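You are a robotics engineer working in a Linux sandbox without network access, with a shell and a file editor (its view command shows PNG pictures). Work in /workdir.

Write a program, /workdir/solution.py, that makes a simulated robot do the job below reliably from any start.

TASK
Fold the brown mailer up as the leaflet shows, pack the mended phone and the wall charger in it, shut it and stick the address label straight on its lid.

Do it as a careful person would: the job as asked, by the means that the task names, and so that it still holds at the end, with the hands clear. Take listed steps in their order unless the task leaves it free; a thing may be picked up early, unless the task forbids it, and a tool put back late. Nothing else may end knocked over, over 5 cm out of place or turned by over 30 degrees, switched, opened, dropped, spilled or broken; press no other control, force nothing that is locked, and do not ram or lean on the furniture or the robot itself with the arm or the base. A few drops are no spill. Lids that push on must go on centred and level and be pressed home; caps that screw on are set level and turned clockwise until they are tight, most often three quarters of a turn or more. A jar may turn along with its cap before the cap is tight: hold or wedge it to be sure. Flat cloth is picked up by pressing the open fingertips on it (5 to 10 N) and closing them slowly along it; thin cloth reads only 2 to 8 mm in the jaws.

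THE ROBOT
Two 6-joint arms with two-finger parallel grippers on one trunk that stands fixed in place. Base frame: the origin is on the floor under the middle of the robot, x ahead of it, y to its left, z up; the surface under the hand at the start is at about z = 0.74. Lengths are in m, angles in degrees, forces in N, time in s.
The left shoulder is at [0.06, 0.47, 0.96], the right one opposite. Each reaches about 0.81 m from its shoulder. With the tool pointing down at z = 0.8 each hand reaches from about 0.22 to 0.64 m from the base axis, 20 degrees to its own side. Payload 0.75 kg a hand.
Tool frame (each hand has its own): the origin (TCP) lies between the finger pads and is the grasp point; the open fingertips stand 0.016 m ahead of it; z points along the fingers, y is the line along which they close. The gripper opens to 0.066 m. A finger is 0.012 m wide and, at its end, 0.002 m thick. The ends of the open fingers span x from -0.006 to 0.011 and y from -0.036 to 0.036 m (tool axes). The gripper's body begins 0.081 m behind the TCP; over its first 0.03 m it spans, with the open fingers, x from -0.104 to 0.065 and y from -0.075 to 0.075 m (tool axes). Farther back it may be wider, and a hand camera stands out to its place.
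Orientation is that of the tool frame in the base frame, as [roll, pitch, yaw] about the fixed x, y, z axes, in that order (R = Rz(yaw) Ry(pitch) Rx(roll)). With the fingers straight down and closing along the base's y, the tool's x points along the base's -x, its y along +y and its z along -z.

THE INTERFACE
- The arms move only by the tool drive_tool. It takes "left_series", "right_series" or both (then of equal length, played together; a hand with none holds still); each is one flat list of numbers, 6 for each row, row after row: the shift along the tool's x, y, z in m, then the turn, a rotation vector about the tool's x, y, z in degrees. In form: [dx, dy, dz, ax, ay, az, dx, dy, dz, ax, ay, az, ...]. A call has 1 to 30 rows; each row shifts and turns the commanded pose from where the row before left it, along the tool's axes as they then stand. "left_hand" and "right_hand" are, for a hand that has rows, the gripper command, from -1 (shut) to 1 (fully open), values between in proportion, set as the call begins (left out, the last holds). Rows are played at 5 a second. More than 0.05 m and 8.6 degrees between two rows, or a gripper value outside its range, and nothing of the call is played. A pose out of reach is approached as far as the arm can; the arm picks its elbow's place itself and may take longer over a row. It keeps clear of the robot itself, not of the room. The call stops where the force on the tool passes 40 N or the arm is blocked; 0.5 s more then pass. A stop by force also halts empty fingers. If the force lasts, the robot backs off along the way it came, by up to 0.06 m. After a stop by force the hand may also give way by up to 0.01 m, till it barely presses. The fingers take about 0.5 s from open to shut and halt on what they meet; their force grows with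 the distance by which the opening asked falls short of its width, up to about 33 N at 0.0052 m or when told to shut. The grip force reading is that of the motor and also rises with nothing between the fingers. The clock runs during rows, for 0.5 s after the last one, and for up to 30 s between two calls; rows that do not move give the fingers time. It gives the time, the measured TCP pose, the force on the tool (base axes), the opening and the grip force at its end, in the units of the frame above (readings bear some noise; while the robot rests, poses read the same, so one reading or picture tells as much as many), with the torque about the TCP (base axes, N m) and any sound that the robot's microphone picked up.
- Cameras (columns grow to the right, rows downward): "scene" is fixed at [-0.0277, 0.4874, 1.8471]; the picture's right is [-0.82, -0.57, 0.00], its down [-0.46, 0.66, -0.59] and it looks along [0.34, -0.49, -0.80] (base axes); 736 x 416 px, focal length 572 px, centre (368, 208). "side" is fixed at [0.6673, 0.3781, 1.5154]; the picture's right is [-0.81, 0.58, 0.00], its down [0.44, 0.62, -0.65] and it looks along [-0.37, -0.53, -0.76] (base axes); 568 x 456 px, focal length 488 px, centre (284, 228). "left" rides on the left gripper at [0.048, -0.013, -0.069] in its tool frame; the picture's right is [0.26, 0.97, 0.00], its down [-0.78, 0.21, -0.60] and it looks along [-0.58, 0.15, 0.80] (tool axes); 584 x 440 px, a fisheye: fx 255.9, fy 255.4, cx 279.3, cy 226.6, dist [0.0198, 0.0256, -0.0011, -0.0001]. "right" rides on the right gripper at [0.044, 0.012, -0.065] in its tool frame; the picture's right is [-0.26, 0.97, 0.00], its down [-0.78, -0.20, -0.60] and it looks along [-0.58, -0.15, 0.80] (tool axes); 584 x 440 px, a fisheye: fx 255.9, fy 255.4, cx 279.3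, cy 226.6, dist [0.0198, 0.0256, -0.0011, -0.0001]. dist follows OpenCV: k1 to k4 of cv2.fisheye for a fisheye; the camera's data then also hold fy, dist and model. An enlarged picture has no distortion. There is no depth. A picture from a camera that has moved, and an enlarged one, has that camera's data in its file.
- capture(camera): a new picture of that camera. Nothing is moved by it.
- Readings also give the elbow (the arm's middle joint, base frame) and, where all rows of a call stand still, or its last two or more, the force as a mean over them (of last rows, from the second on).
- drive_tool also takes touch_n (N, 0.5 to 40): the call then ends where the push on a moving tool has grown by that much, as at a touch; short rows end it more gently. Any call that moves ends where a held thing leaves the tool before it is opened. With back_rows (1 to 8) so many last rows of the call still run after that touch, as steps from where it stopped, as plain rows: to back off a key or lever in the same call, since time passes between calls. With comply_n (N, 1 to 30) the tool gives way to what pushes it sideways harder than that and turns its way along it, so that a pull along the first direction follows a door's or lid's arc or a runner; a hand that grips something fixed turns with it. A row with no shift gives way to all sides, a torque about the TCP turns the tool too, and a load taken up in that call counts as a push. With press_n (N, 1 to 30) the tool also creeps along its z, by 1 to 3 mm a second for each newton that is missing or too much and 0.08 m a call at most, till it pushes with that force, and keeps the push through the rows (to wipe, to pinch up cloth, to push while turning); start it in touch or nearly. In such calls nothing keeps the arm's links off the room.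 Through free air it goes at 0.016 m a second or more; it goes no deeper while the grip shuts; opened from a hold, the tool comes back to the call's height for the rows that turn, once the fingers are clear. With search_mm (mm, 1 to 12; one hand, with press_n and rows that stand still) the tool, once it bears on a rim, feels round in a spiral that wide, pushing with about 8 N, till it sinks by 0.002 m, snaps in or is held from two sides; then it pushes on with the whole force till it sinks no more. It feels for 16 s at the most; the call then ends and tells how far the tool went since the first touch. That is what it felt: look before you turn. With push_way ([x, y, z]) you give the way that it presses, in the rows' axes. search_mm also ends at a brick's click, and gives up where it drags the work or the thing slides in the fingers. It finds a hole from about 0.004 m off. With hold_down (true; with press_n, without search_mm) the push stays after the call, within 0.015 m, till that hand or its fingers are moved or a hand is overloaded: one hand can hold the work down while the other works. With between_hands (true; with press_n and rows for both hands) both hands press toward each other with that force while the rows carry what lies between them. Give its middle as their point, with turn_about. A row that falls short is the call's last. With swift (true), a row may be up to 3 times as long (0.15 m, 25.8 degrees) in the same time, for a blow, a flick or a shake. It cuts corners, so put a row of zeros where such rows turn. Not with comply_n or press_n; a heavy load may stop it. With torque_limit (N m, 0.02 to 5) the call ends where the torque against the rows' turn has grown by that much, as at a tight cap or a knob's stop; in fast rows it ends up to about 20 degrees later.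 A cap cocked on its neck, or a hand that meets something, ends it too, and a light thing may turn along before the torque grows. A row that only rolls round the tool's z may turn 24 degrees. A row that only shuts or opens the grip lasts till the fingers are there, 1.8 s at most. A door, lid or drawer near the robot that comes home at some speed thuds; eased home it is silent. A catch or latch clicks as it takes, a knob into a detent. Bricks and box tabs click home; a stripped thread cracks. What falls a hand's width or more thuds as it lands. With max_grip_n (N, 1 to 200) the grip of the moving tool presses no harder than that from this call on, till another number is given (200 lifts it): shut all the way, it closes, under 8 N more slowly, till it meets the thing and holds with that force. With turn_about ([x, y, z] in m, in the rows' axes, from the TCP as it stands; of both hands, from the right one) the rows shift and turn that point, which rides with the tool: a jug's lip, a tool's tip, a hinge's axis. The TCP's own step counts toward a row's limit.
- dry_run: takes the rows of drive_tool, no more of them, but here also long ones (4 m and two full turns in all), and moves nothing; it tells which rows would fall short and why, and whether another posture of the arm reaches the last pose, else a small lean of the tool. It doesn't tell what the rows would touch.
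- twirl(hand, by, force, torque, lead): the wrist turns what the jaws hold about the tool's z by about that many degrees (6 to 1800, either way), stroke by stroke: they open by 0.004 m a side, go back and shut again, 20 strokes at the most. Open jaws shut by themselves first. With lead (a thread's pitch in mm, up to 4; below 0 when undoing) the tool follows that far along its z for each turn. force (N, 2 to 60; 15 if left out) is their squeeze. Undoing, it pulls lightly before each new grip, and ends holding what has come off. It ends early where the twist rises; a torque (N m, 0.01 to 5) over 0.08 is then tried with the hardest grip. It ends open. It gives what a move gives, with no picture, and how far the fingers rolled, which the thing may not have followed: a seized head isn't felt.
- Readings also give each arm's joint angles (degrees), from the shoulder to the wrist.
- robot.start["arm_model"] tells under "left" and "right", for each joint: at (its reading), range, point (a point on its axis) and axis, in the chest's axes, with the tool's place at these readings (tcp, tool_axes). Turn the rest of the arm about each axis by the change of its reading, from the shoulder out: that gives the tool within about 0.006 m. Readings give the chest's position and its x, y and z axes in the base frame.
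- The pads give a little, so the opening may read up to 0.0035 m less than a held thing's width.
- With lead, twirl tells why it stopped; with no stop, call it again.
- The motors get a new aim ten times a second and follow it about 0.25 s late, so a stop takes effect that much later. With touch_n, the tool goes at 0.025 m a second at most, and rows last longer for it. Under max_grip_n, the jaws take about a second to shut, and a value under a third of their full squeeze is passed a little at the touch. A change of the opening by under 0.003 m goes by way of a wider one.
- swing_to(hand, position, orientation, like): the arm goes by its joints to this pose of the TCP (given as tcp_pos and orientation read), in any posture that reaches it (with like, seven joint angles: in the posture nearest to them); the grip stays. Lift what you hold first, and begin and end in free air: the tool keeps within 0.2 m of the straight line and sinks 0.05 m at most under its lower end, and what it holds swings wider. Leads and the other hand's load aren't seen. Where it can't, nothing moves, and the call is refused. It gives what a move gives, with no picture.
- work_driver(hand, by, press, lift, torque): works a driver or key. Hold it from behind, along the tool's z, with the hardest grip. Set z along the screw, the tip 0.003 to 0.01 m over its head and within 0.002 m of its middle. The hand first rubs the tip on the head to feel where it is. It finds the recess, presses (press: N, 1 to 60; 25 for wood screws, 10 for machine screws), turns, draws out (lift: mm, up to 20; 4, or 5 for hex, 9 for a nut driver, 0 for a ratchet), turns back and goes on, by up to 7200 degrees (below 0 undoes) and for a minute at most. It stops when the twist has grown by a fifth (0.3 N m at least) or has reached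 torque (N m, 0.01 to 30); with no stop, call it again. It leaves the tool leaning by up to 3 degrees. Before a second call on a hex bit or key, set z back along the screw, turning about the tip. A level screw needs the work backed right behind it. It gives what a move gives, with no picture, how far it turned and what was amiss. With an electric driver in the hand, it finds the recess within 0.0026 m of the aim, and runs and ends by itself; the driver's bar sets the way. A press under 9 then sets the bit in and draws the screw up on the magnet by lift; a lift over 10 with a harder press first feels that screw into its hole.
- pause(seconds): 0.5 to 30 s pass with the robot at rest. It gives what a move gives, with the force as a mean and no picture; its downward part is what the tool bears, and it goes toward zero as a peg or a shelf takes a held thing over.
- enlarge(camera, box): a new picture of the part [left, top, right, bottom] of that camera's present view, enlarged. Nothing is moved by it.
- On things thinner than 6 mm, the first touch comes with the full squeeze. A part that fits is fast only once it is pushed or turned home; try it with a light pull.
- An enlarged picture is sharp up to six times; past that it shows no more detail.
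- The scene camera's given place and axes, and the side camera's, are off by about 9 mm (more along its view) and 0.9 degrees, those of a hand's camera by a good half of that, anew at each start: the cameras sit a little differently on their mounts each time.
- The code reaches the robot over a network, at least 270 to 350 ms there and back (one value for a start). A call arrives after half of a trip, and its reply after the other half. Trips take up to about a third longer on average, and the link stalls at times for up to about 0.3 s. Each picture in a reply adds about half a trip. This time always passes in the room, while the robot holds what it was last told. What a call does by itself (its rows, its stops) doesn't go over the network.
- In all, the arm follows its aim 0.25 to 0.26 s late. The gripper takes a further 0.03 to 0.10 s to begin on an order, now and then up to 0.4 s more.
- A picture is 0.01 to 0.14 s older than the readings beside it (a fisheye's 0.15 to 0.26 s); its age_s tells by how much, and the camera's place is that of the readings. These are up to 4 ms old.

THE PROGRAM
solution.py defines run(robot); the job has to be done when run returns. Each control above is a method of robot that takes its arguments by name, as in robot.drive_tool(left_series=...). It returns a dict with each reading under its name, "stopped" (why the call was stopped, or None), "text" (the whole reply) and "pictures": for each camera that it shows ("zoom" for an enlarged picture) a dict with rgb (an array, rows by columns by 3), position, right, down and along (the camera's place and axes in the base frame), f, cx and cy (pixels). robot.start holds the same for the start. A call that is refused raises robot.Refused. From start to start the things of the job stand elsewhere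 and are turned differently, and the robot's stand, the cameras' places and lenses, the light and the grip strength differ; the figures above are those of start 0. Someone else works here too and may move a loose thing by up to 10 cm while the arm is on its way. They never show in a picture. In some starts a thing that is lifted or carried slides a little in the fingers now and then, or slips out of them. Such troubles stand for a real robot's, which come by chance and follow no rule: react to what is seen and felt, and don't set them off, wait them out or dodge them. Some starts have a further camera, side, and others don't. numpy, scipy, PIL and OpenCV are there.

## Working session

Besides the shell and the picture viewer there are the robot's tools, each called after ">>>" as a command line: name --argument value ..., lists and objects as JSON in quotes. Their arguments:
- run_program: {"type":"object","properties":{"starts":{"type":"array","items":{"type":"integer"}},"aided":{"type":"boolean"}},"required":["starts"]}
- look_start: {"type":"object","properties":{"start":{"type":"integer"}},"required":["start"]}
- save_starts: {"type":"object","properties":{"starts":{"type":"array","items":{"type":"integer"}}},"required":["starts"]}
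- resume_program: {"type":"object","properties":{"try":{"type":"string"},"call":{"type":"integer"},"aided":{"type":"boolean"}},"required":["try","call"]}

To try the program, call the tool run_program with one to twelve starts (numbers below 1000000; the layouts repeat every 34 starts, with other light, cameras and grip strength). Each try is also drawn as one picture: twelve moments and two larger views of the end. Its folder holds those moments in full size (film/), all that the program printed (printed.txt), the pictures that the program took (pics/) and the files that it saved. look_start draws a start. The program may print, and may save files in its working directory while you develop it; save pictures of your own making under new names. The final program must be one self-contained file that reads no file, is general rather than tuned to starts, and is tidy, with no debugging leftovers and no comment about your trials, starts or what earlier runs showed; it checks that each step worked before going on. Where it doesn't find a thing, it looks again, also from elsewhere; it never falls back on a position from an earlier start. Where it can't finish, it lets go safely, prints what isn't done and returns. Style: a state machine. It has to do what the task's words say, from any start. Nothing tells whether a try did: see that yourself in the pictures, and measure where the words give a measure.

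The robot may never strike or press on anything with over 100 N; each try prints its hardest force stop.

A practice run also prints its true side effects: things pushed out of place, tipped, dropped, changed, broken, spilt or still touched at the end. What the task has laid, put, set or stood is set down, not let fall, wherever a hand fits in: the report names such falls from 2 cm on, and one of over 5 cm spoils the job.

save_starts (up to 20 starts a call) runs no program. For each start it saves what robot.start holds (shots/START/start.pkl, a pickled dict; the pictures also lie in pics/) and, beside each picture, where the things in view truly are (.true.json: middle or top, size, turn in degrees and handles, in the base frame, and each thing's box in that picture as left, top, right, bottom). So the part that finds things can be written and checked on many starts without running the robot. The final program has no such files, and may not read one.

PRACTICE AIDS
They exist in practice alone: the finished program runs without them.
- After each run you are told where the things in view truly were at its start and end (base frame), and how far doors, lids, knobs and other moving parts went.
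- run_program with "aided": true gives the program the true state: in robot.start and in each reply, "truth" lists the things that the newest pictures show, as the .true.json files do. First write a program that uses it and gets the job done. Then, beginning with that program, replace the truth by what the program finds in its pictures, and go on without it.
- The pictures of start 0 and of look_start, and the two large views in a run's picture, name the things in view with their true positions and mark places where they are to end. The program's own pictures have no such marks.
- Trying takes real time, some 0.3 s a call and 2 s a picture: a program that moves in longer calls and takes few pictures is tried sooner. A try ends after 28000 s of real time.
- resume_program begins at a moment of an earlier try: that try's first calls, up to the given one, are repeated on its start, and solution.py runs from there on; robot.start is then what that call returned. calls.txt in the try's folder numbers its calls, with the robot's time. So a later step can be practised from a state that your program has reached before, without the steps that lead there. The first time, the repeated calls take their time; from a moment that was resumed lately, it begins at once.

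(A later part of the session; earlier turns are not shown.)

```bash
cd /workdir && cat src/base.py src/motion.py src/shape.py src/room.py
```

```text
from collections import Counter, namedtuple

import cv2
import numpy as np
from scipy import ndimage
from scipy.optimize import least_squares
from scipy.spatial import cKDTree
from scipy.spatial.transform import Rotation

SIDES = ('left', 'right')
BOTH = SIDES[::-1]
OTHER = {'left': 'right', 'right': 'left'}
SIGN = {'left': -1, 'right': 1}
TABLE = 0.74
UP = np.array([0., 0., 1.])


class Trouble(Exception):
    """A step did not work out."""


class Slipped(Trouble):
    """What a hand held has left it."""


    """Things have been rearranged, so the step has to begin anew."""


# ---------------------------------------------------------------- geometry

def unit(v):
    v = np.asarray(v, float)
    return v / np.linalg.norm(v)


def pose(p=(0, 0, 0), R=np.eye(3)):
    T = np.eye(4)
    T[:3, :3], T[:3, 3] = R, p
    return T


def inv(T):
    return pose(-T[:3, :3].T @ T[:3, 3], T[:3, :3].T)


def on_table(x, y, yaw, z=0.):
    return pose([x, y, TABLE + z], rot([0, 0, np.radians(yaw)]))


def where(T):
    """x, y and yaw of a pose on the table."""
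    return np.array([T[0, 3], T[1, 3], np.degrees(np.arctan2(T[1, 0], T[0, 0]))])


def apply(T, X):
    return np.asarray(X, float) @ T[:3, :3].T + T[:3, 3]


def skew(a):
    return np.array([[0, -a[2], a[1]], [a[2], 0, -a[0]], [-a[1], a[0], 0]])


def rot(v):
    angle = np.linalg.norm(v)
    if angle < 1e-12:
        return np.eye(3)
    K = skew(np.asarray(v) / angle)
    return np.eye(3) + np.sin(angle) * K + (1 - np.cos(angle)) * K @ K


def rotv(R):
    w = np.array([R[2, 1] - R[1, 2], R[0, 2] - R[2, 0], R[1, 0] - R[0, 1]]) / 2
    sin, cos = np.linalg.norm(w), (np.trace(R) - 1) / 2
    if cos < -0.9:
        return Rotation.from_matrix(R).as_rotvec()
    return w if sin < 1e-9 else w * np.arctan2(sin, cos) / sin


def nudge(x):
    """The pose for a small shift and turn."""
    return pose(x[:3], rot(x[3:]))


def deviation(A, B):
    D = inv(A) @ B
    return np.r_[D[:3, 3], rotv(D[:3, :3])]


def axes(z, y):
    """The rotation with this z axis whose y axis is nearest to y."""
    z = unit(z)
    y = unit(np.asarray(y, float) - z * np.dot(y, z))
    return np.column_stack([np.cross(y, z), y, z])


def squared_up(M):
    u, _, v = np.linalg.svd(M)
    return u @ v


def between(A, B, f):
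    turn = rotv(A[:3, :3].T @ B[:3, :3])
    return pose(A[:3, 3] + f * (B[:3, 3] - A[:3, 3]), A[:3, :3] @ rot(f * turn))


def apart(A, B):
    """Distance in metres and angle in degrees between two poses."""
    return np.linalg.norm(A[:3, 3] - B[:3, 3]), np.degrees(np.linalg.norm(rotv(A[:3, :3].T @ B[:3, :3])))


def raised(T, mm):
    return pose([0, 0, mm / 1000]) @ T


def backed(T, mm):
    return T @ pose([0, 0, -mm / 1000])


def grid(*lines):
    return np.stack(np.meshgrid(*lines, indexing='ij'), -1).reshape(-1, len(lines))


def sind(a):
    return np.sin(np.radians(a))


def cosd(a):
    return np.cos(np.radians(a))


# ---------------------------------------------------------------- arms

JOINTS = [0, 1, 3, 4, 5, 6]                             # the third reading is no real joint
TIP = pose([0.003, 0, 0.016])                           # between the fingertips, from the TCP
OPEN = 0.066
GIVE = 1 / np.array([48., 265., 227., 11., 40., 10.])   # radians per N m of outer load
SAG = np.radians([0, .2, .19, 1.2, .5, 2])              # radians per N m of the arm's weight
LAG = np.radians([.27, .1, .15, .14, .17, .3])          # by friction
LOAD_LAG = np.radians([0, .115, .125, 0, 0, 0])         # by friction, per N m


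class Chain:
    """Kinematics of one arm, from its joints to the point between its fingertips."""

    def __init__(self, model, chest):
        self.q0 = np.radians(model['at'])[JOINTS]
        self.limits = np.radians(model['range'])[JOINTS]
        self.points = np.array(model['point'])[JOINTS] + chest
        self.axes = np.array([unit(model['axis'][j]) for j in JOINTS])
        self.end = pose(np.array(model['tcp']) + chest, squared_up(np.array(model['tool_axes']).T)) @ TIP
        self.K = np.array([skew(a) for a in self.axes])
        self.K2 = self.K @ self.K

    def forward(self, q):
        """Pose, Jacobian and the places of the joints."""
        d = (q - self.q0)[:, None, None]
        turns = np.eye(3) + np.sin(d) * self.K + (1 - np.cos(d)) * self.K2
        R, t, A, P = np.eye(3), np.zeros(3), np.zeros((6, 3)), np.zeros((6, 3))
        for i in range(6):
            A[i], P[i] = R @ self.axes[i], R @ self.points[i] + t
            R = R @ turns[i]
            t = P[i] - R @ self.points[i]
        T = pose(t, R) @ self.end
        return T, np.vstack([np.cross(A, T[:3, 3] - P).T, A.T]), P

    def inverse(self, T, q):
        """Joints near q for a pose, and by how much they miss it."""
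        for _ in range(40):
            F, J, _ = self.forward(q)
            e = np.r_[T[:3, 3] - F[:3, 3], rotv(T[:3, :3] @ F[:3, :3].T)]
            if np.abs(e).max() < 2e-5:
                break
            d = np.linalg.solve(J.T @ J + 1e-5 * np.eye(6), J.T @ e)
            q = np.clip(q + d / max(1, np.abs(d).max() / 0.3), *self.limits.T)
        return q, np.linalg.norm(e[:3]) + 0.1 * np.linalg.norm(e[3:])

    def postures(self, T):
        """Joints for many poses at once, with the elbow up and the wrist bent the usual way; NaN out of reach."""
        shoulder, elbow, wrist = self.points[[1, 2, 4]]
        upper, fore = np.linalg.norm(elbow - shoulder), np.linalg.norm(wrist - elbow)
        reach = np.vstack([wrist, (T @ inv(self.end) @ [*wrist, 1])[:, :3]]) - shoulder
        r = np.linalg.norm(reach, axis=1)
        opposite = lambda a, b, c: np.arccos(np.clip((a * a + b * b - c * c) / (2 * a * b), -1, 1))
        swing = np.arctan2(reach[:, 1], reach[:, 0]) * self.axes[0, 2]
        d = np.column_stack([swing, -np.arcsin(reach[:, 2] / r) - opposite(upper, r, fore), -opposite(upper, fore, r)])
        d = d[1:] - d[0]
        arm = Rotation.from_rotvec(d[:, :1] * self.axes[0]) * Rotation.from_rotvec((d[:, 1:2] + d[:, 2:]) * self.axes[1])
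        frame = axes(np.cross(self.axes[3], self.axes[4]), self.axes[4])
        straight = rot(-self.q0[4] * self.axes[4])
        hand = frame.T @ arm.inv().as_matrix() @ T[:, :3, :3] @ (straight @ self.end[:3, :3]).T @ frame
        roll, spin = np.arctan2(hand[:, 1, 0], -hand[:, 2, 0]), np.arctan2(hand[:, 0, 1], hand[:, 0, 2])
        spin = spin * np.sign(straight @ self.axes[5] @ self.axes[3])
        q = self.q0 + np.column_stack([d, roll, np.arccos(np.clip(hand[:, 0, 0], -1, 1)) - self.q0[4], spin])
        q = (q + np.pi) % (2 * np.pi) - np.pi
        return np.where(r[1:, None] < upper + fore, q, np.nan)

    def weight(self, q):
        """Rough torque of the arm's own weight on each joint."""
        T, J, P = self.forward(q)
        masses = ((0.8, (P[1] + P[2]) / 2, 1), (0.7, (P[2] + P[4]) / 2, 2), (0.6, apply(T, [-0.02, 0, -0.125]), 5))
        return sum(np.einsum('ij,ij->i', J[3:].T, np.cross(p - P, -9.81 * m * UP)) * (np.arange(6) <= last)
                   for m, p, last in masses)


class Arm:
    """One arm: where it truly is, and what to command so that its soft, sticky joints get somewhere."""

    def __init__(self, side, start):
        self.side = side
        self.chain = Chain(start['arm_model'][side], np.array(start['chest position']))
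        self.offset, self.base = np.zeros(6), np.eye(4)
        self.way, self.trim, self.force = np.zeros(6), np.zeros(6), np.zeros(3)
        self.command, self.grip, self.load = None, OPEN, None
        self.read(start)
        self.aim = self.q

    def read(self, reply):
        R = Rotation.from_euler('xyz', reply[self.side + '_orientation'], degrees=True).as_matrix()
        self.measured = pose(reply[self.side + '_tcp_pos'], R)
        T = self.measured @ TIP
        q = np.radians(reply[self.side + '_joint angles'])[JOINTS]
        F, J, _ = self.chain.forward(q)
        weight = np.repeat([10., 1.], 3)
        e, J = np.r_[T[:3, 3] - F[:3, 3], rotv(R @ F[:3, :3].T)] * weight, J * weight[:, None]
        self.q = q + np.linalg.solve(J.T @ J + np.eye(6), J.T @ e)
        self.gap = reply[self.side + '_finger_gap']
        self.squeeze = reply[self.side + '_finger_force']

    def true(self, q):
        return self.base @ self.chain.forward(q + self.offset)[0]

    @property
    def T(self):
        return self.true(self.q)

    @property
    def goal(self):
        return self.true(self.aim)

    def balls(self):
        """Balls that cover the arm and its hand: centres and radii."""
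        _, shoulder, elbow, _, wrist, _ = self.chain.forward(self.q + self.offset)[2]
        links = np.vstack([np.linspace(a, b, 12) for a, b in ((shoulder - 0.1 * UP, shoulder), (shoulder, elbow), (elbow, wrist))])
        hand = hand_points(self.T, self.gap)
        radii = np.repeat([0.085, 0.058, 0.042, 0.01, 0.015], [12, 12, 12, 2 * len(FINGER_POINTS), len(PALM_POINTS)])
        return np.column_stack([np.vstack([links, hand]), radii])

    def solve(self, T, near=None):
        q, miss = self.chain.inverse(inv(self.base) @ T, (self.aim if near is None else near) + self.offset)
        q = q - self.offset
        inside = np.all(np.abs(q - self.chain.limits.mean(1)) < np.ptp(self.chain.limits, axis=1) / 2 - 0.05)
        return q if miss < 5e-4 and inside else None

    def posture(self, T):
        """Joints for a pose, with the wrist bent the usual way; None if there are none."""
        q = self.chain.postures((inv(self.base) @ T)[None])[0] - self.offset
        return self.solve(T, q) if q[4] > 0.12 else None

    def ease(self, T):
        """For many poses, how many degrees the joints stay from their limits and from a straight elbow or wrist."""
        q = self.chain.postures(inv(self.base) @ T) - self.offset
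        low, high = self.chain.limits.T
        spare = np.column_stack([q - low, high - q, (q[:, 2] - 0.3) / 2, q[:, 4] - 0.1, (high[5] - np.abs(q[:, 5])) / 2.5])
        return np.nan_to_num(np.degrees(spare.min(1)), nan=-90)

    def along(self, path):
        aims = [self.aim]
        for T in path:
            aims.append(self.solve(T, aims[-1]))
            if aims[-1] is None:
                raise Trouble(f'the {self.side} hand cannot reach {np.round(T[:3, 3], 3)}')
        return aims[1:]

    def drive(self, q, force):
        """Joint command under which the arm comes to rest at q while it pushes with a force."""
        weight, load = self.chain.weight(q), -self.chain.forward(q)[1][:3].T @ force
        return q - SAG * weight - GIVE * load + self.way * (LAG + LOAD_LAG * np.abs(weight)) + self.trim


class Hands:
    """Moves both arms through true poses of their fingertips."""

    def __init__(self, robot):
        self.robot = robot
        self.arm = {side: Arm(side, robot.start) for side in SIDES}
        self.clicks = 0

    def take(self, reply):
        if 'left_tcp_pos' in reply:
            for arm in self.arm.values():
                arm.read(reply)
        self.clicks += any('sound' in key and 'click' in str(value) for key, value in reply.items())
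        return reply

    def swing(self, side, q):
        """Go by the joints; this also makes the robot's commanded pose known."""
        arm = self.arm[side]
        arm.way, arm.trim, arm.force = np.zeros(6), np.zeros(6), np.zeros(3)
        command = arm.drive(q, arm.force)
        T = arm.chain.forward(command)[0] @ inv(TIP)
        self.take(self.robot.swing_to(
            hand=side, position=T[:3, 3].tolist(), like=np.insert(np.degrees(command), 2, 0).tolist(),
            orientation=Rotation.from_matrix(T[:3, :3]).as_euler('xyz', degrees=True).tolist()))
        arm.command, arm.aim = T, q

    def go(self, ways, step=0.03, turn=7., grip=None, force=None, **options):
        """Lead hands together, each through its poses; step and turn are the most per row."""
        ways = {s: w if isinstance(w, list) else [w] for s, w in ways.items()}
        for side in list(grip or ()) + list(force or ()):
            ways.setdefault(side, [self.arm[side].goal])
        legs = max(len(w) for w in ways.values())
        ways = {s: [self.arm[s].goal] + w + w[-1:] * (legs - len(w)) for s, w in ways.items()}
        paths = {s: [] for s in ways}
        for i in range(legs):
            n = max(np.divide(apart(w[i], w[i + 1]), (step, turn)).max() for w in ways.values())
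            n = max(1, int(np.ceil(n - 1e-6)))
            for s, w in ways.items():
                paths[s] += [between(w[i], w[i + 1], (k + 1) / n) for k in range(n)]
        return self.lead({s: self.arm[s].along(path) for s, path in paths.items()}, grip, force, **options)

    def lead(self, aims, grip=None, force=None, free=False, wait=0, sliding=False, **options):
        """Lead the hands through joint angles; a new force to push with comes on by degrees."""
        commands = {s: [] for s in aims}
        for s, path in aims.items():
            arm = self.arm[s]
            push = np.array((force or {}).get(s, arm.force), float)
            before = arm.q if free else arm.aim
            arm.trim = arm.trim * (not free)
            for k, q in enumerate(path):
                arm.way = np.clip(arm.way + (q - before) / np.radians(0.06), -1, 1)
                driven, before = arm.drive(q, arm.force + (push - arm.force) * (k + 1) / len(path)), q
                commands[s].append(arm.chain.forward(driven)[0] @ inv(TIP))
            arm.aim, arm.force = path[-1], push
        for s, gap in (grip or {}).items():
            self.arm[s].grip = gap
            options[s + '_hand'] = float(np.clip(2 * gap / OPEN - 1, -1, 1))
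            options.setdefault('max_grip_n', 200)
        ends = {s: (self.arm[s].aim, self.arm[s].force) for s in aims}
        for _ in range(4):
            try:
                return self.play(commands, wait, options)
            except Slipped:
                if not sliding:
                    raise
                commands = {s: c[-1:] for s, c in commands.items()}
                for s in aims:
                    self.arm[s].aim, self.arm[s].force = ends[s]

    def play(self, commands, wait, options):
        rows = {s: [] for s in commands}
        for targets in zip(*commands.values()):
            starts = [self.arm[s].command for s in commands]
            n = int(max(np.divide(apart(A, B), (0.0495, 8.5)).max() for A, B in zip(starts, targets))) + 1
            for s, A, B in zip(commands, starts, targets):
                for k in range(n):
                    D = inv(between(A, B, k / n)) @ between(A, B, (k + 1) / n)
                    rows[s] += D[:3, 3].tolist() + np.degrees(rotv(D[:3, :3])).tolist()
                self.arm[s].command = B
        rows = {s: r + [0.] * 6 * wait for s, r in rows.items()}
        for i in range(0, max(map(len, rows.values())), 180):
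            self.drive({s: r[i:i + 180] for s, r in rows.items()}, options)

    def drive(self, rows, options):
        reply = self.take(self.robot.drive_tool(**{s + '_series': r for s, r in rows.items()}, **options))
        why = reply['stopped'] or next((f'{k}: {v}' for k, v in reply.items() if 'out of reach' in k), None)
        if why:
            holding = {s: (arm.aim, arm.force) for s, arm in self.arm.items() if s not in rows and s not in why and arm.force.any()}
            for side, arm in self.arm.items():      # a stop resets the commanded poses of both hands
                self.swing(side, arm.q)
            for side, (aim, force) in holding.items():
                self.lead({side: [aim]}, force={side: force}, sliding=True)
            raise (Slipped if 'left the tool' in why else Trouble)(why)

    def close(self, side, gap, most=200, wait=2):
        """Set a hand's opening while it stands still."""
        self.arm[side].grip, self.arm[side].load = gap, None
        try:
            self.drive({side: [0.] * 6 * wait}, {side + '_hand': 2 * gap / OPEN - 1, 'max_grip_n': most})
        except Slipped:
            pass
        return self.arm[side].gap

    def error(self, side):
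        return self.arm[side].goal[:3, 3] - self.arm[side].T[:3, 3]

    def settle(self, *sides, within=0.001, tries=3):
        """Correct what is left between the hands and their goals."""
        for _ in range(tries):
            off = [s for s in sides if np.linalg.norm(self.error(s)) > within]
            if not off:
                break
            for s in off:
                arm = self.arm[s]
                if np.linalg.norm(self.error(s)) > 0.015:
                    raise Trouble(f'something is in the way of the {s} hand')
                miss = arm.aim - arm.q
                miss = miss * (np.abs(miss) > np.radians(0.03))
                same = miss * arm.way > 0
                arm.trim = arm.trim + np.where(same, 0.9, 0.3) * miss
                arm.way = np.where(miss == 0, arm.way / 2, np.clip(arm.way * same + miss / np.radians(0.12), -1, 1))
            self.go({s: self.arm[s].goal for s in off})


# ---------------------------------------------------------------- the gripper's shape

def block(x, y, back):
    return [(-1, 0, 0, -x[0]), (1, 0, 0, x[1]), (0, -1, 0, -y[0]), (0, 1, 0, y[1]), (0, 0, 1, -back[0]), (0, 0, -1, back[1])]


def solid(planes):
    planes = np.array(planes, float)
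    return planes / np.linalg.norm(planes[:, :3], axis=1)[:, None] * [1, 1, 1, 0.001]


FINGER = solid(block((-23, 30), (0, 27), (0, 87)) + [(0, 1, .47, 2), (1, 0, .35, 5), (-1, 0, .35, 5)])
PALM_BLOCKS = [((-23, 30), (-77, 77), (87, 110)), ((-116, -68), (-24, 24), (107, 150)), ((33, 60), (-35, 35), (82, 110)),
               ((-70, 36), (-36, 36), (110, 240))]
PALM = [solid(block(*b)) for b in PALM_BLOCKS]


def lattice(*spans, step):
    """Points on the faces of a block."""
    X = grid(*[np.linspace(a, b, int(np.ceil((b - a) / step)) + 1) for a, b in spans])
    return X[((X == X.min(0)) | (X == X.max(0))).any(1)]


STAND_FRONT, STAND_TOP = 0.18, 0.862     # the robot keeps its hands ahead of the one or above the other
STAND_BALLS = grid([0.11, 0.145], np.arange(-0.6, 0.6, 0.025), [0.828], [0.03])
PALM_POINTS = np.vstack([lattice(*b, step=20) for b in PALM_BLOCKS]) * [.001, .001, -.001]
FINGER_POINTS = np.array([(x * min(5 + .35 * d, 26), y * min(2 + .47 * d, 27), -d)
                          for d in (4, 16, 28, 40, 52, 64, 76) for x in (-1, 1) for y in (0, 1)]) / 1000
FINGERTIPS = np.array([[0, 0.035, 0], [0, -0.035, 0]])


def hand_points(T, gap):
    finger = FINGER_POINTS + [0, gap / 2, 0]
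    return apply(T, np.vstack([finger, finger * [1, -1, 1], PALM_POINTS]))


def hand_distance(T, gap, X, fingers=True):
    """Roughly how far each point is from a gripper at pose T."""
    L = apply(inv(T), X)
    parts = [(L, part) for part in PALM]
    if fingers:
        parts.append((np.column_stack([L[:, 0], np.abs(L[:, 1]) - gap / 2, L[:, 2]]), FINGER))
    return np.min([(Y @ part[:, :3].T - part[:, 3]).max(1) for Y, part in parts], axis=0)

# ---------------------------------------------------------------- the room on the table

SIZES = {'phone': np.array([0.112, 0.049, 0.016]), 'charger': np.array([0.069, 0.035, 0.018]),
         'label': np.array([0.052, 0.074, 0.075]), 'feeder': np.array([0.12, 0.118, 0.075])}
CELL = 0.004
MAP_X, MAP_Y, MAP_Z = np.arange(0.06, 0.9, CELL), np.arange(-0.64, 0.64, CELL), np.arange(CELL / 2, 0.32, CELL)


def signed_distance(solid):
    return np.float32(ndimage.distance_transform_edt(~solid) - ndimage.distance_transform_edt(solid) + solid - 0.5) * CELL


def look_up(field, X):
    cells = np.rint((X - [MAP_X[0], MAP_Y[0], TABLE + MAP_Z[0]]) / CELL).astype(np.int32)
    return field[tuple(cells[..., i].clip(0, n - 1) for i, n in enumerate(field.shape))]


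def block_distance(T, size, X):
    """How far points are from a block that stands on the table at pose T."""
    d = np.abs(apply(inv(T), X) - size * UP / 2) - size / 2
    return np.linalg.norm(d.clip(0), axis=-1) + d.max(-1).clip(max=0)


class Room:
    """The table's outline, the heights of what stands on it for good, and the loose things."""

    def __init__(self, table, heights, things):
        self.table, self.things = signed_distance(~table), things
        self.field = signed_distance(heights[..., None] > MAP_Z)

    def support(self, X):
        """How far points are from the table's edge, on its inner side."""
        return look_up(self.table, X)

    def clearance(self, X, but=()):
        d = look_up(self.field, X)
        for name, T in self.things.items():
            if name not in but:
                near = (np.abs(X[..., 0] - T[0, 3]) < 0.12) & (np.abs(X[..., 1] - T[1, 3]) < 0.12)
                d[near] = np.minimum(d[near], block_distance(T, SIZES[name], X[near]))
        return d


def carried(frames, X):
    """The points X as each of many frames carries them."""
    return np.float32(X) @ np.float32(frames[:, :3, :3]).transpose(0, 2, 1) + np.float32(frames[:, None, :3, 3])


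def frames_at(places):
    frames = np.tile(pose([0, 0, TABLE]), (len(places), 1, 1))
    frames[:, :2, 3], frames[:, :3, :3] = places[:, :2], Rotation.from_euler('z', places[:, 2:], degrees=True).as_matrix()
    return frames
```

```bash
cd /workdir && cat src/eyes.py src/sight.py src/dev5.py src/truth5.py src/run5.py; cat tools/env.py tools/lg.py
```

```text
# ---------------------------------------------------------------- pictures

def camera_pose(data):
    return pose(data['position'], squared_up(np.column_stack([data['right'], data['down'], data['along']])))


class Picture:
    """A picture, the pose of its camera, and where in it card, bare table and the robot are."""

    def __init__(self, data, T, balls):
        self.T, self.balls = T, balls
        self.f, self.centre = np.array([data['f'], data.get('fy', data['f'])]), np.array([data['cx'], data['cy']]) - 0.5
        self.dist = np.array(data['dist']) if data.get('model') == 'fisheye' else None
        self.rgb = cv2.GaussianBlur(data['rgb'].astype(np.float32), (0, 0), 0.8)
        red, blue = self.rgb[..., 0], self.rgb[..., 2]
        self.warmth = (red - blue) / (red + blue + 20)
        bluish = (self.warmth < -0.2) & (blue > 55)
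        self.table = np.float32(bluish & (blue > 0.55 * np.median(blue[bluish] if bluish.any() else 0)))
        self.kind = np.float32((self.warmth > 0.13) & (red > 40)) - bluish
        self.mask_robot()

    def mask_robot(self):
        self.clear = np.ones(self.rgb.shape[:2], np.float32)
        C = apply(inv(self.T), self.balls[:, :3])
        far = np.linalg.norm(C, axis=1)
        shown = (C[:, 2] > 0.3 * far) & (far > 2.5 * self.balls[:, 3])
        size = self.balls[:, 3] * self.f[0] / (far if self.dist is not None else np.maximum(C[:, 2], 0.01))
        for px, r in zip(self.pixels(self.balls[shown, :3]), size[shown]):
            cv2.circle(self.clear, (int(px[0]), int(px[1])), int(r) + 1, 0, -1)
        if self.dist is not None:
            rows, columns = np.indices(self.clear.shape)
            self.clear[np.hypot(columns - self.centre[0], rows - self.centre[1]) > 1.06 * self.f[0]] = 0

    def pixels(self, X):
        C = (X - self.T[:3, 3]) @ self.T[:3, :3]
        if self.dist is None:
            return C[..., :2] / np.maximum(C[..., 2:], 1e-3) * self.f + self.centre
        r = np.linalg.norm(C[..., :2], axis=-1, keepdims=True) + 1e-9
        angle = np.minimum(np.arctan2(r, C[..., 2:]), 1.6)
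        return C[..., :2] / r * angle * np.polyval([*self.dist[::-1], 1], angle ** 2) * self.f + self.centre

    def read(self, image, px):
        """An image's values at these pixels; zero outside it."""
        flat = np.float32(px).reshape(-1, 2)
        padded = np.vstack([flat, np.zeros((1000 - len(flat) % 1000, 2), np.float32)]).reshape(-1, 1000, 2)
        values = cv2.remap(image, padded, None, cv2.INTER_LINEAR)
        return values.reshape(-1, *image.shape[2:])[:len(flat)].reshape(px.shape[:-1] + image.shape[2:])

    def at(self, image, X):
        px = self.pixels(X)
        return (self.read(image, px).T * self.read(self.clear, px).T).T


def from_above(pictures, images, height):
    """The images of all pictures as a map of the plane at this height, and how many show each place."""
    X = grid(MAP_X, MAP_Y, [TABLE + height])
    total = sum(p.at(image, X) for p, image in zip(pictures, images))
    count = sum(p.at(p.clear, X) for p in pictures)
    return (np.float32(v).reshape(len(MAP_X), len(MAP_Y)) for v in (total / np.maximum(count, 1), count))


def best_match(layers, yaws):
    """Where on the maps their templates (points with weights) fit best: the score and the pose."""
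    best = (-np.inf, None)
    for yaw in yaws:
        score = 0
        for chart, points, weights in layers:
            cells = np.round(points[:, :2] @ rot([0, 0, np.radians(yaw)])[:2, :2].T / CELL).astype(int)
            half = np.abs(cells).max()
            kernel = np.zeros((2 * half + 1,) * 2, np.float32)
            np.add.at(kernel, tuple((cells + half).T), weights)
            score = score + cv2.filter2D(chart, -1, kernel, borderType=cv2.BORDER_CONSTANT)
        i, j = np.unravel_index(score.argmax(), score.shape)
        if score[i, j] > best[0]:
            best = (score[i, j], on_table(MAP_X[i], MAP_Y[j], yaw))
    return best


def find_blank(pictures):
    """Roughly where the flat blank lies: card within its outline, table round it."""
    chart, _ = from_above(pictures, [p.kind for p in pictures], CARD)
    card = card_points(np.eye(4), {})
    ring = (RIM + 0.016 * RIM_OUT)[RIM_CREASE == 0]
    ring = ring[~np.any([inside(p.outline, ring) for p in PANELS.values()], axis=0)]
    layers = [(chart, card, 0.5 / len(card)), (chart, ring, -0.5 / len(ring))]
    yaw = where(best_match(layers, range(-180, 180, 6))[1])[2]
    return best_match(layers, yaw + np.arange(-4, 5))


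def relief(pictures, box, things):
    """The table's outline, and the heights of what stands on it: space through which table or blank shows is empty."""
    panels = [apply(box, np.insert(along_outline(p.outline, 0.002)[0], 2, CARD, 1)) for p in PANELS.values()]
    masks = []
    for p in pictures:
        blank = np.zeros(p.clear.shape, np.uint8)
        for outline in panels:
            cv2.fillPoly(blank, [np.int32(p.pixels(outline).clip(-999, 2000))], 1)
        masks.append(np.maximum(p.table, cv2.dilate(blank, np.ones((5, 5))) * (p.warmth > -0.3) * (p.rgb[..., 0] > 45)))
    cells, shape = grid(MAP_X, MAP_Y, [TABLE]), (len(MAP_X), len(MAP_Y))
    parts = ndimage.label(ndimage.binary_opening((sum(p.at(p.table, cells) for p in pictures) > 1.5).reshape(shape), iterations=3))[0]
    main = np.bincount(parts[parts > 0]) > 0.15 * np.bincount(parts[parts > 0]).max()
    table = cv2.fillPoly(np.zeros(shape, np.uint8), [cv2.convexHull(np.int32(np.argwhere(main[parts])[:, ::-1]))], 1) > 0
    loose = np.min([block_distance(T, SIZES[name], cells) for name, T in things.items()] + [np.ones(len(cells))], axis=0)
    heights, taken = np.zeros(len(cells)), np.flatnonzero(ndimage.binary_erosion(table, iterations=3).ravel() & (loose > 0.018))
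    for z in np.r_[0.004, np.arange(0.01, 0.1, 0.01), np.arange(0.1, 0.33, 0.025)]:
        taken = taken[sum(p.at(mask, cells[taken] + z * UP) for p, mask in zip(pictures, masks)) < 1.5]
        heights[taken] = z + 0.004
    return table, ndimage.grey_opening(heights.reshape(shape), 2)


def match_edges(picture, box, folds, reach):
    """For the mailer's edges in view: the points, their normals in the picture, where the picture has them, and their panels."""
    X, out, along, panels = edges_in_view(folds, apply(inv(box), picture.T[:3, 3]))
    px, outward, ahead = (picture.pixels(apply(box, X + 1e-4 * d)) for d in (0, out, along))
    normal = (ahead - px)[:, ::-1] * [1, -1]
    normal *= (np.sign(np.sum(normal * (outward - px), 1)) / (np.linalg.norm(normal, axis=1) + 1e-12))[:, None]
    steps = np.arange(-reach - 5, reach + 6)
    line = px[:, None] + steps[:, None] * normal[:, None]
    red, warmth, clear = (picture.read(image, line) for image in (picture.rgb[..., 0], picture.warmth, picture.clear))
    drop = (red[:, 4:-6] - red[:, 6:-4]) / (red[:, 3:-7] + 25)
    card = np.clip(np.minimum(warmth[:, 2:-8], warmth[:, :-10]) / 0.08 - 1, 0, 1) * (red[:, 2:-8] > 45)
    score = np.minimum(drop * card, 0.2) * (drop * card > 0.05) * (np.minimum(clear[:, :-10], clear[:, 10:]) > 0.99)
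    score *= (drop >= np.roll(drop, 1, 1)) & (drop >= np.roll(drop, -1, 1))
    score[:, [0, -1]] = 0
    found = np.flatnonzero(score.any(1))
    k = (score[found] * np.exp(-0.5 * (steps[5:-5] / reach) ** 2)).argmax(1)
    a, b, c = (drop[found, k + i] for i in (-1, 0, 1))
    shift = k - reach + 0.5 * (a - c) / np.minimum(a - 2 * b + c, -1e-6)
    return apply(box, X[found]), normal[found], px[found] + shift[:, None] * normal[found], panels[found]


def edge_errors(picture, X, normal, target):
    """How many pixels each point is from its edge, and how that changes as the point moves."""
    px = picture.pixels(X)
    slope = np.column_stack([np.sum((picture.pixels(X + 1e-5 * e) - px) * normal, 1) / 1e-5 for e in np.eye(3)])
    return np.sum((px - target) * normal, 1), slope


def turn_to_blank(picture, box):
    """Turn a picture's camera, coarsely, to where the blank's outline has card inside and table outside."""
    X, out, _, _ = edges_in_view({}, apply(inv(box), picture.T[:3, 3]))
    width = 0.03 * np.linalg.norm(apply(box, X) - picture.T[:3, 3], axis=1)[:, None]
    sides = apply(box, np.array([X - width * out, X + width * out])[:, ::4])
    kind, start = cv2.GaussianBlur(picture.kind * picture.clear, (0, 0), 3), picture.T

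    def score(turn):
        picture.T = start @ pose(R=rot(turn))
        inner, outer = picture.read(kind, picture.pixels(sides))
        return np.minimum(inner, -outer).clip(0).sum()
    span = np.arange(-9, 9.1, 1.5)
    score(max(np.radians(grid(span, span, [-5, 0, 5])), key=score))


def fit_to_blank(picture, box, reaches):
    """Move a picture's camera till the blank's edges fit. Gives the fit's weight matrix and how many points fit."""
    start, prior = picture.T, np.diag(np.repeat([0.02, 0.1], 3) ** -2.)
    for reach in reaches:
        X, normal, target, _ = match_edges(picture, box, {}, reach)
        for k in range(5):
            error, slope = edge_errors(picture, X, normal, target)
            slope = slope @ picture.T[:3, :3]
            J = -np.hstack([slope, np.cross(apply(inv(picture.T), X), slope)])
            weight = (1 + (error / max(0.5, reach / (3 + 1.5 * k))) ** 2) ** -2 / max(1, reach / 4) ** 2
            H = J.T @ (J * weight[:, None]) + prior
            picture.T = picture.T @ nudge(-np.linalg.solve(H, J.T @ (weight * error) + prior @ deviation(start, picture.T)))
    return H, np.sum(np.abs(error) < 1)

# ---------------------------------------------------------------- seeing

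# Hand poses from which a hand's camera looks at the blank: tip (mm), lean, spin.
VIEWS = (((260, 60, 190), (0, -15), -90), ((150, 10, 150), (45, 0), -90), ((110, 130, 160), (30, -30), -90),
         ((0, 70, 150), (40, -15), -140), ((70, 90, 150), (20, 5), 180), ((130, 60, 210), (5, -20), 185),
         ((120, 30, 150), (10, 10), -90), ((40, 30, 160), (20, -25), -20), ((110, 50, 150), (10, -5), 35),
         ((60, 40, 220), (25, -10), -60))
# How far off joints, arm base, hand camera and fixed camera may be.
ARM_DOUBT = np.r_[np.radians([1.5, 1, 1, 3, 2, 4]), [0.003] * 3, np.radians([0.4] * 3), [0.005] * 3, np.radians([0.5] * 3)]
CAMERA_DOUBT = np.r_[0.008, 0.008, 0.015, np.radians([0.9] * 3)]


class Sight(Bench):
    """Finds the true places of cameras, hands and things."""

    def __init__(self, robot):
        super().__init__(robot)
        self.cameras = robot.start['pictures']
        self.fixed = [name for name in self.cameras if name not in SIDES]
        self.nominal = {name: camera_pose(data) for name, data in self.cameras.items()}
        for side, arm in self.arm.items():
            self.nominal[side] = inv(arm.measured @ TIP) @ self.nominal[side]
        self.mount, self.trusted = dict(self.nominal), []

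    def eye(self, name, q=None):
        return self.arm[name].true(q) @ self.mount[name] if name in SIDES else self.mount[name]

    def picture(self, name, data):
        q = self.arm[name].q if name in SIDES else None
        picture = Picture(data, self.eye(name, q), np.vstack([STAND_BALLS] + [arm.balls() for arm in self.arm.values()]))
        picture.name, picture.q = name, q
        return picture

    def capture(self, name):
        return self.picture(name, self.robot.capture(camera=name)['pictures'][name])

    def close_up(self, name, X):
        """A fixed camera's enlarged picture of these points."""
        whole = self.picture(name, self.cameras[name])
        px, size = whole.pixels(X), np.array(whole.clear.shape[::-1])
        half = size / 2 * np.clip(((np.ptp(px, axis=0) + 30) / size).max(), 0.25, 0.9)
        middle = np.clip((px.min(0) + px.max(0)) / 2, half, size - half)
        box = np.r_[middle - half, middle + half].astype(int).tolist()
        return self.picture(name, self.robot.enlarge(camera=name, box=box)['pictures']['zoom'])

    def share_in_view(self, name, X):
        picture = self.picture(name, self.cameras[name])
        return picture.at(picture.clear, X).mean()

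    def tour(self):
        """Pictures of the blank and its surroundings from all cameras, with the hands high above the table."""
        frame = on_table(np.clip(self.box[0, 3], 0.29, 0.33), np.clip(self.box[1, 3], -0.12, 0.08), -90)
        card, pictures, best = card_points(self.box, {}), [], dict.fromkeys(self.fixed, -1)
        self.park(*SIDES)
        for side in SIDES:
            for T in [frame @ hand(side, *view) for view in VIEWS] + [self.parking(side)]:
                if self.arm[side].ease(T[None])[0] > 3:
                    self.travel(side, T, OPEN)
                    pictures.append(self.capture(side))
                for name in self.fixed:
                    share = self.share_in_view(name, card)
                    if share > best[name] + 0.2:
                        best[name] = share
                        pictures += [self.capture(name), self.close_up(name, card)]
        return pictures

    def adjust(self, x):
        """Take these corrections for the blank, the arms and the cameras."""
        self.box = on_table(*x[:3])
        for (side, arm), d in zip(self.arm.items(), x[3:39].reshape(2, 18) * ARM_DOUBT):
            shoulder = pose(arm.chain.points[1])
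            arm.offset, arm.base = d[:6], shoulder @ nudge(d[6:12]) @ inv(shoulder)
            self.mount[side] = self.nominal[side] @ nudge(d[12:])
        for name, d in zip(self.fixed, x[39:].reshape(-1, 6) * CAMERA_DOUBT):
            self.mount[name] = self.nominal[name] @ nudge(d)

    def calibrate(self, pictures):
        """Find the corrections under which all pictures show the blank in one place. Gives how many of a hand's do, at least."""
        x = np.r_[where(self.box), np.zeros(36 + 6 * len(self.fixed))]
        self.adjust(x)
        for p in pictures:
            turn_to_blank(p, self.box)
        for reaches in ((14, 10, 7, 5, 3, 3), (7, 5, 3, 3), (4, 3, 3)):
            fits = []
            for p in pictures:
                H, count = fit_to_blank(p, self.box, reaches)
                doubt = 4 * np.linalg.inv(H) + np.diag(np.repeat([0.0003, 0.001], 3) ** 2)
                if count > 40:
                    fits.append((p, inv(self.box) @ p.T, np.linalg.inv(np.linalg.cholesky(doubt))))

            def misfits(x):
                self.adjust(x)
                return np.array([W @ deviation(self.box @ T, self.eye(p.name, p.q)) for p, T, W in fits]).reshape(-1, 6)

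            def residuals(x):
                r = misfits(x)
                return np.r_[(r / (1 + np.sum(r * r, 1, keepdims=True) / 25) ** 0.4).ravel(), x[3:]]
            x = least_squares(residuals, x, x_scale=np.r_[0.003, 0.003, 0.5, np.ones(len(x) - 3)], max_nfev=25).x
            agree = np.linalg.norm(misfits(x), axis=1) < 8
            for p in pictures:
                p.T = self.eye(p.name, p.q)
        sound = Counter(fit[0].name for ok, fit in zip(agree, fits) if ok)
        self.trusted = [name for name in self.fixed if sound[name]]
        return min(sound[side] for side in SIDES)

    def pictures_of(self, X, hands=SIDES):
        """Pictures from these hands' cameras, and from the fixed ones that have the points in view."""
        return [self.capture(side) for side in hands] + [self.close_up(c, X) for c in self.trusted if self.share_in_view(c, X) > 0.25]

import pickle,zlib,time,traceback,sys
np.set_printoptions(precision=1,suppress=True,linewidth=170)
_out=[]; _print=print
def print(*a): _out.append(' '.join(str(x) for x in a))
SHORT={'back wall':'back','front wall':'front','tuck flap':'tuck','lid':'lid'}
for _n in SIDES: SHORT.update({_n+' '+a:_n+' '+b for a,b in (('outer wall','outer'),('wall top','top'),('inner wall','inner'),('front ear','front ear'),('back ear','back ear'),('lid wing','wing'))})
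LONG={'phone':'mended phone','charger':'wall charger','label':'address label'}
def abbr(k): return k.replace('left ','L').replace('right ','R').replace('front ear','fear').replace('back ear','bear')
class Spy:
    def __init__(s,robot):
        s.r=robot; s.start=robot.start; s.Refused=robot.Refused; s.truth={}; s.when={}; s.n=0; s.t=0; s.note(robot.start); s.snaps={}; s.looks=[]; s.log=[]
        if 'arm_model' not in s.start: s.start={**s.start,**pickle.loads(zlib.decompress(RESUME[2]))}
    def note(s,r):
        for t in r.get('truth') or []: n=t['name'].replace('brown mailer ',''); s.truth[n]=t; s.when[n]=s.n
        if 't' in r: s.t=r['t']
        for k in r:
            if 'sound' in k or 'heard' in k: print(f'  #{s.n} SOUND',r[k])
        if r.get('stopped'): print(f'  #{s.n} STOP',r['stopped'][:90])
    def __getattr__(s,n):
        def f(**k):
            r=getattr(s.r,n)(**k); s.n+=1; s.note(r); s.log.append((s.n,n,k,{a:b for a,b in r.items() if a not in('pictures','text','truth')})); return r
        return f
    def ang(s,since=-1): return {SHORT[k]:v['now'] for k,v in s.truth.items() if k in SHORT and s.when[k]>=since}
    def box(s):
        m=s.truth['brown mailer']; A=[];Bp=[]; last=max(s.when[n] for n in s.truth if n in SHORT or n=='brown mailer')
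        for n,t in s.truth.items():
            if s.when[n]<last: continue
            sg=-1 if 'left' in n else 1; n=n.replace('left ','').replace('right ','')
            c={'outer wall':(88.3,0),'back wall':(0,51.5),'front wall':(0,-51.5)}.get(n)
            if c: A.append((sg*c[0]/1000,(51.5-(51.5-c[1])*cosd(m['tilt']))/1000)); Bp.append(t['pivot'][:2])
            if n=='brown mailer': A.append((0,.0515*(1-cosd(m['tilt'])))); Bp.append(t['centre'][:2])
        if len(A)<3: return on_table(*m['centre'][:2],m['yaw'])
        A=np.array(A)@[1,1j];Bp=np.array(Bp)@[1,1j]; a=np.angle(np.sum((Bp-Bp.mean())*np.conj(A-A.mean()))); t=Bp.mean()-A.mean()*np.exp(1j*a)
        return on_table(t.real,t.imag,np.degrees(a))
    def thing(s,n): t=s.truth[LONG[n]]; return on_table(*t['centre'][:2],t['yaw'])
_Job=Job
class Job(_Job):
    def __init__(s,robot):
        _Job.__init__(s,robot); s.D=np.eye(4); s.shown={}; s.now='survey'
        if RESUME:
            d=pickle.loads(zlib.decompress(RESUME[1])); robot.n=RESUME[0]; robot.truth=d.pop('truth'); robot.when=dict.fromkeys(robot.truth,0); robot.note(robot.start)
            for h,a in d.pop('arms').items(): s.arm[h].__dict__.update(a)
            things=d.pop('things'); s.__dict__.update(d); s.room=Room(*s.relief,things)
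        s.aided=bool(robot.truth)
    def snap(s):
        if s.room: s.robot.snaps[s.robot.n]=zlib.compress(pickle.dumps({**{k:v for k,v in s.__dict__.items() if k not in ('arm','robot','room','cameras')},'truth':s.robot.truth,'things':s.room.things,
            'arms':{h:{k:v for k,v in a.__dict__.items() if k!='chain'} for h,a in s.arm.items()}}))
    def picture(s,name,data):
        p=_Job.picture(s,name,data); p.n=s.robot.n;  p.meta={k:v for k,v in data.items() if k!='rgb'}; return p
    def keep(s,kind,P,**k):
        r=s.robot; t={'box':s.D@r.box(),'folds':r.ang(),'fresh':list(r.ang(P[0].n)),'things':{n:r.truth.get(l) for n,l in LONG.items()},'D':s.D,'tilt':r.truth['brown mailer']['tilt']} if s.aided else None
        r.looks.append(dict(kind=kind,state=s.now,pics=[(p.n,p.name,p.q,p.T,np.float32(p.balls),p.meta) for p in P],box=s.box,folds=dict(s.folds),truth=t,holder=s.holder,
            things=dict(s.room.things) if s.room else {},hands={h:(a.T,a.gap) for h,a in s.arm.items()},**k))
    def calibrate(s,P):
        n=_Job.calibrate(s,P)
        if s.aided: s.D=s.box@inv(s.robot.box())
        print('cal',n,s.trusted,(where(s.box)-where(inv(s.D)@s.box))*[1e3,1e3,1]); s.keep('cal',P); return n
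    def st(s,tag='',*hs):
        o=''; r=s.robot; s.snap()
        for h in hs or SIDES:
            a=s.arm[h]; g=(inv(s.box)@a.goal)[:3,3]*1000; p=(inv(s.box)@a.T)[:3,3]*1000
            o+=f" {h[0]} {p[0]:.0f},{p[1]:.0f},{p[2]:.0f} e({p[0]-g[0]:.0f},{p[1]-g[1]:.0f},{p[2]-g[2]:.0f}) g{a.gap*1000:.1f}/{a.squeeze:.0f}"
        print(f" #{r.n} {abbr(tag)}{o}",s.news())
    def news(s):
        if not s.aided: return ''
        r=s.robot; D=where(inv(s.box)@s.D@r.box())*[1e3,1e3,1]; tilt=r.truth['brown mailer']['tilt']; new={k:v for k,v in r.ang().items() if abs(v-s.shown.get(k,0))>2}; s.shown.update(new)
        return (f"box({D[0]:.0f},{D[1]:.0f},{D[2]:.0f}{',t%d'%tilt if tilt else ''}) " if abs(D).max()>1.5 or tilt else '')+' '.join(f"{abbr(k)}={v:.0f}" for k,v in new.items())
    def find_all(s,P):
        th={n:s.D@s.robot.thing(n) for n in LONG}; th['feeder']=th['label']@pose([0,.045,0]); return th
    def find(s,name,near=None):
        P=s.pictures_of(apply(s.room.things[name],footprint(name))+SIZES[name]*UP); s.keep('find',P,name=name,near=near)
        T=s.room.things[name]=s.D@s.robot.thing(name)
        if name=='label': s.room.things['feeder']=T@pose([0,.045,0])
        return T
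    def label_in_hand(s,grip):
        P=s.pictures_of(apply(s.box@LABEL_SPOT,footprint('label'))); s.keep('inhand',P,grip=grip); t=s.robot.truth['address label']
        print('inhand',apply(inv(s.arm['left'].T@label_in_fingers(grip))@s.D,t['centre'])*1000,t['yaw']-where(inv(s.D)@s.box)[2]); return np.eye(4)
    def check_label(s):
        P=s.pictures_of(apply(s.box@LABEL_SPOT,footprint('label'))); s.keep('stuck',P); t=s.robot.truth['address label']
        print('label',apply(inv(s.robot.box()),t['centre'])*1000,t['yaw']-where(s.robot.box())[2],t['size'])
    def check_packed(s,name,T):
        P=s.pictures_of(apply(T,footprint(name))); s.keep('packed',P,name=name,T=T); t=s.robot.truth[LONG[name]]
        print('packed',apply(inv(s.robot.box()),t['centre'])*1000,round(t['yaw']-where(s.robot.box())[2]),t['tilt'])
def _look(s,*creases,near=None):
    P=s.pictures_of(card_points(s.box,s.folds)); s.keep('look',P,creases=creases,near=near); n=s.news()
    if n: print(f'  #{s.robot.n} look',n)
    s.box=s.D@s.robot.box(); s.folds.update(s.robot.ang(P[0].n)); t=s.robot.truth['brown mailer']['tilt']; s.folds['floor']=t*(t>4)
    if t>45 and not s.holder: raise SystemExit
Sight.look=_look
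def _wrap(name):
    f=getattr(Job,name)
    def g(s):
        if name!='recover': s.now=name; s.snap(); print(f'== #{s.robot.n} t{s.robot.t:.0f} {name}')
        if name==STOP: raise SystemExit
        try: return f(s)
        except (Trouble,s.robot.Refused) as e: print('  !!',[(x.name,x.lineno) for x in traceback.extract_tb(e.__traceback__)][1:4],s.news()); raise
    setattr(Job,name,g)
for _n in 'survey clear_table crease_front crease_back stand_front stand_back fold_ears fold_sides fold_wings fold_tuck pack shut stick_label press_label recover'.split(): _wrap(_n)
if RESUME: Job.survey=lambda s:START or s.now
_Room=Room.__init__
def _room(s,table,heights,things): _Room(s,table,heights,things); JOBS[-1].relief=table,np.float16(heights)
Room.__init__=_room; JOBS=[]; _ji=Job.__init__
def _jinit(s,robot): JOBS.append(s); _ji(s,robot)
Job.__init__=_jinit; _run=run
def run(robot):
    robot=Spy(robot)
    try: _run(robot); print(f'== #{robot.n} t{robot.t:.0f} end',{abbr(k):round(v) for k,v in robot.ang().items()})
    except SystemExit: pass
    except Exception: print([(f.name,f.lineno) for f in traceback.extract_tb(sys.exc_info()[2])][1:],repr(sys.exc_info()[1])[:200])
    finally:
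        keep={k:v for k,v in robot.start.items() if k in('arm_model','chest position')}; keep['pictures']={c:{**v,'rgb':v['rgb']*0} for c,v in JOBS[-1].cameras.items()}
        pickle.dump((robot.log,robot.looks),open('log.pkl','wb')); pickle.dump((robot.snaps,zlib.compress(pickle.dumps(keep))),open('snaps.pkl','wb')); open('out.txt','w').write('\n'.join(_out)+'\n')
import sys,pickle,glob,json,time; RESUME=None
import os
for f in ('base','motion','shape','card','room','eyes','poses','bench','sight','plan','job'):
    if os.path.exists(f'/workdir/src/{f}.py'): exec(compile(open(f'/workdir/src/{f}.py').read(),f,'exec'))
np.set_printoptions(precision=3,suppress=True,linewidth=170)
def things(k):
    out={}
    for f in glob.glob(f'/workdir/shots/{k%34}/pics/*.true.json'):
        for t in json.load(open(f))['things']: out[t['name']]=t
    return out
def start(k): return pickle.load(open(f'/workdir/shots/{k}/start.pkl','rb'))
def sheet(ims,cols,w,path='/workdir/view/a.png'):
    ims=[np.ascontiguousarray(np.clip(i,0,255).astype(np.uint8)) for i in ims]; ims=[cv2.cvtColor(i,cv2.COLOR_GRAY2RGB) if i.ndim==2 else i for i in ims]
    ims=[cv2.resize(i,(w,int(w*i.shape[0]/i.shape[1])),interpolation=cv2.INTER_AREA) for i in ims]; h=max(i.shape[0] for i in ims)
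    ims=[np.pad(i,((0,h-i.shape[0]),(0,0),(0,0))) for i in ims]; ims+=[ims[0]*0]*(-len(ims)%cols)
    cv2.imwrite(path,np.vstack([np.hstack(ims[i:i+cols]) for i in range(0,len(ims),cols)])[...,::-1])
def tag(im,t): im=np.ascontiguousarray(np.clip(im,0,255).astype(np.uint8)); cv2.putText(im,str(t),(3,18),0,.6,(255,255,0),2); return im
def load_tour(d,noside=False):
    class R: start=pickle.load(open(d+'/start.pkl','rb'))
    if noside: R.start['pictures'].pop('side',None)
    g=Job(R); g.box=find_blank([g.picture(n,x) for n,x in g.cameras.items()])[1]; P=[]
    for n,q,balls,data in pickle.load(open(d+'/tour.pkl','rb')):
        if noside and n=='side': continue
        p=Picture(data,g.eye(n,q),balls); p.name,p.q,p.raw=n,q,data['rgb']; P.append(p)
    return g,P
def overlay(p,box,folds,reach=3,scale=1):
    im=cv2.resize(p.raw,None,fx=scale,fy=scale,interpolation=cv2.INTER_CUBIC).astype(np.float32); im[...,1]+=40*(1-cv2.resize(p.clear,None,fx=scale,fy=scale)); im=np.clip(im,0,255).astype(np.uint8)
    X,*_=edges_in_view(folds,apply(inv(box),p.T[:3,3]))
    for q in p.pixels(apply(box,X)): cv2.circle(im,tuple(((q.clip(-9,3000)+.5)*scale).astype(int)),1,(255,0,0),-1)
    return im
TOURS={int(d.split('start')[1]):d for d in glob.glob('/workdir/runs/071_*')}

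def cal(k):
    g,P=load_tour(TOURS[k]); box,mount,arms=pickle.load(open(TOURS[k]+'/cal.pkl','rb'))
    g.box,g.mount=box,mount
    for s,(o,b) in arms.items(): g.arm[s].offset,g.arm[s].base=o,b
    for p in P: p.T=g.eye(p.name,p.q)
    return g,P
import sys,pickle,glob,numpy as np
np.set_printoptions(precision=1,suppress=True,linewidth=200)
log,looks=pickle.load(open(glob.glob('/workdir/runs/'+sys.argv[1])[0]+'/log.pkl','rb'))
for n,c,k,r in log:
    if int(sys.argv[2])<=n<=int(sys.argv[3]):
        if 'left_tcp_pos' not in r or c in('capture','enlarge'): continue
        hs=[h for h in('left','right') if h+'_series' in k or k.get('hand')==h]
        print(n,c[:5],*[f"{h[0]} rows{len(k.get(h+'_series',[]))//6} {np.array(r[h+'_tcp_pos'])*1000} F{np.round(r[h+'_force'])} q{np.round(r[h+'_joint angles'])[[0,1,3,4,5,6]]} g{r[h+'_finger_gap']*1000:.0f}" for h in hs],(r['stopped'] or '')[:50])
```

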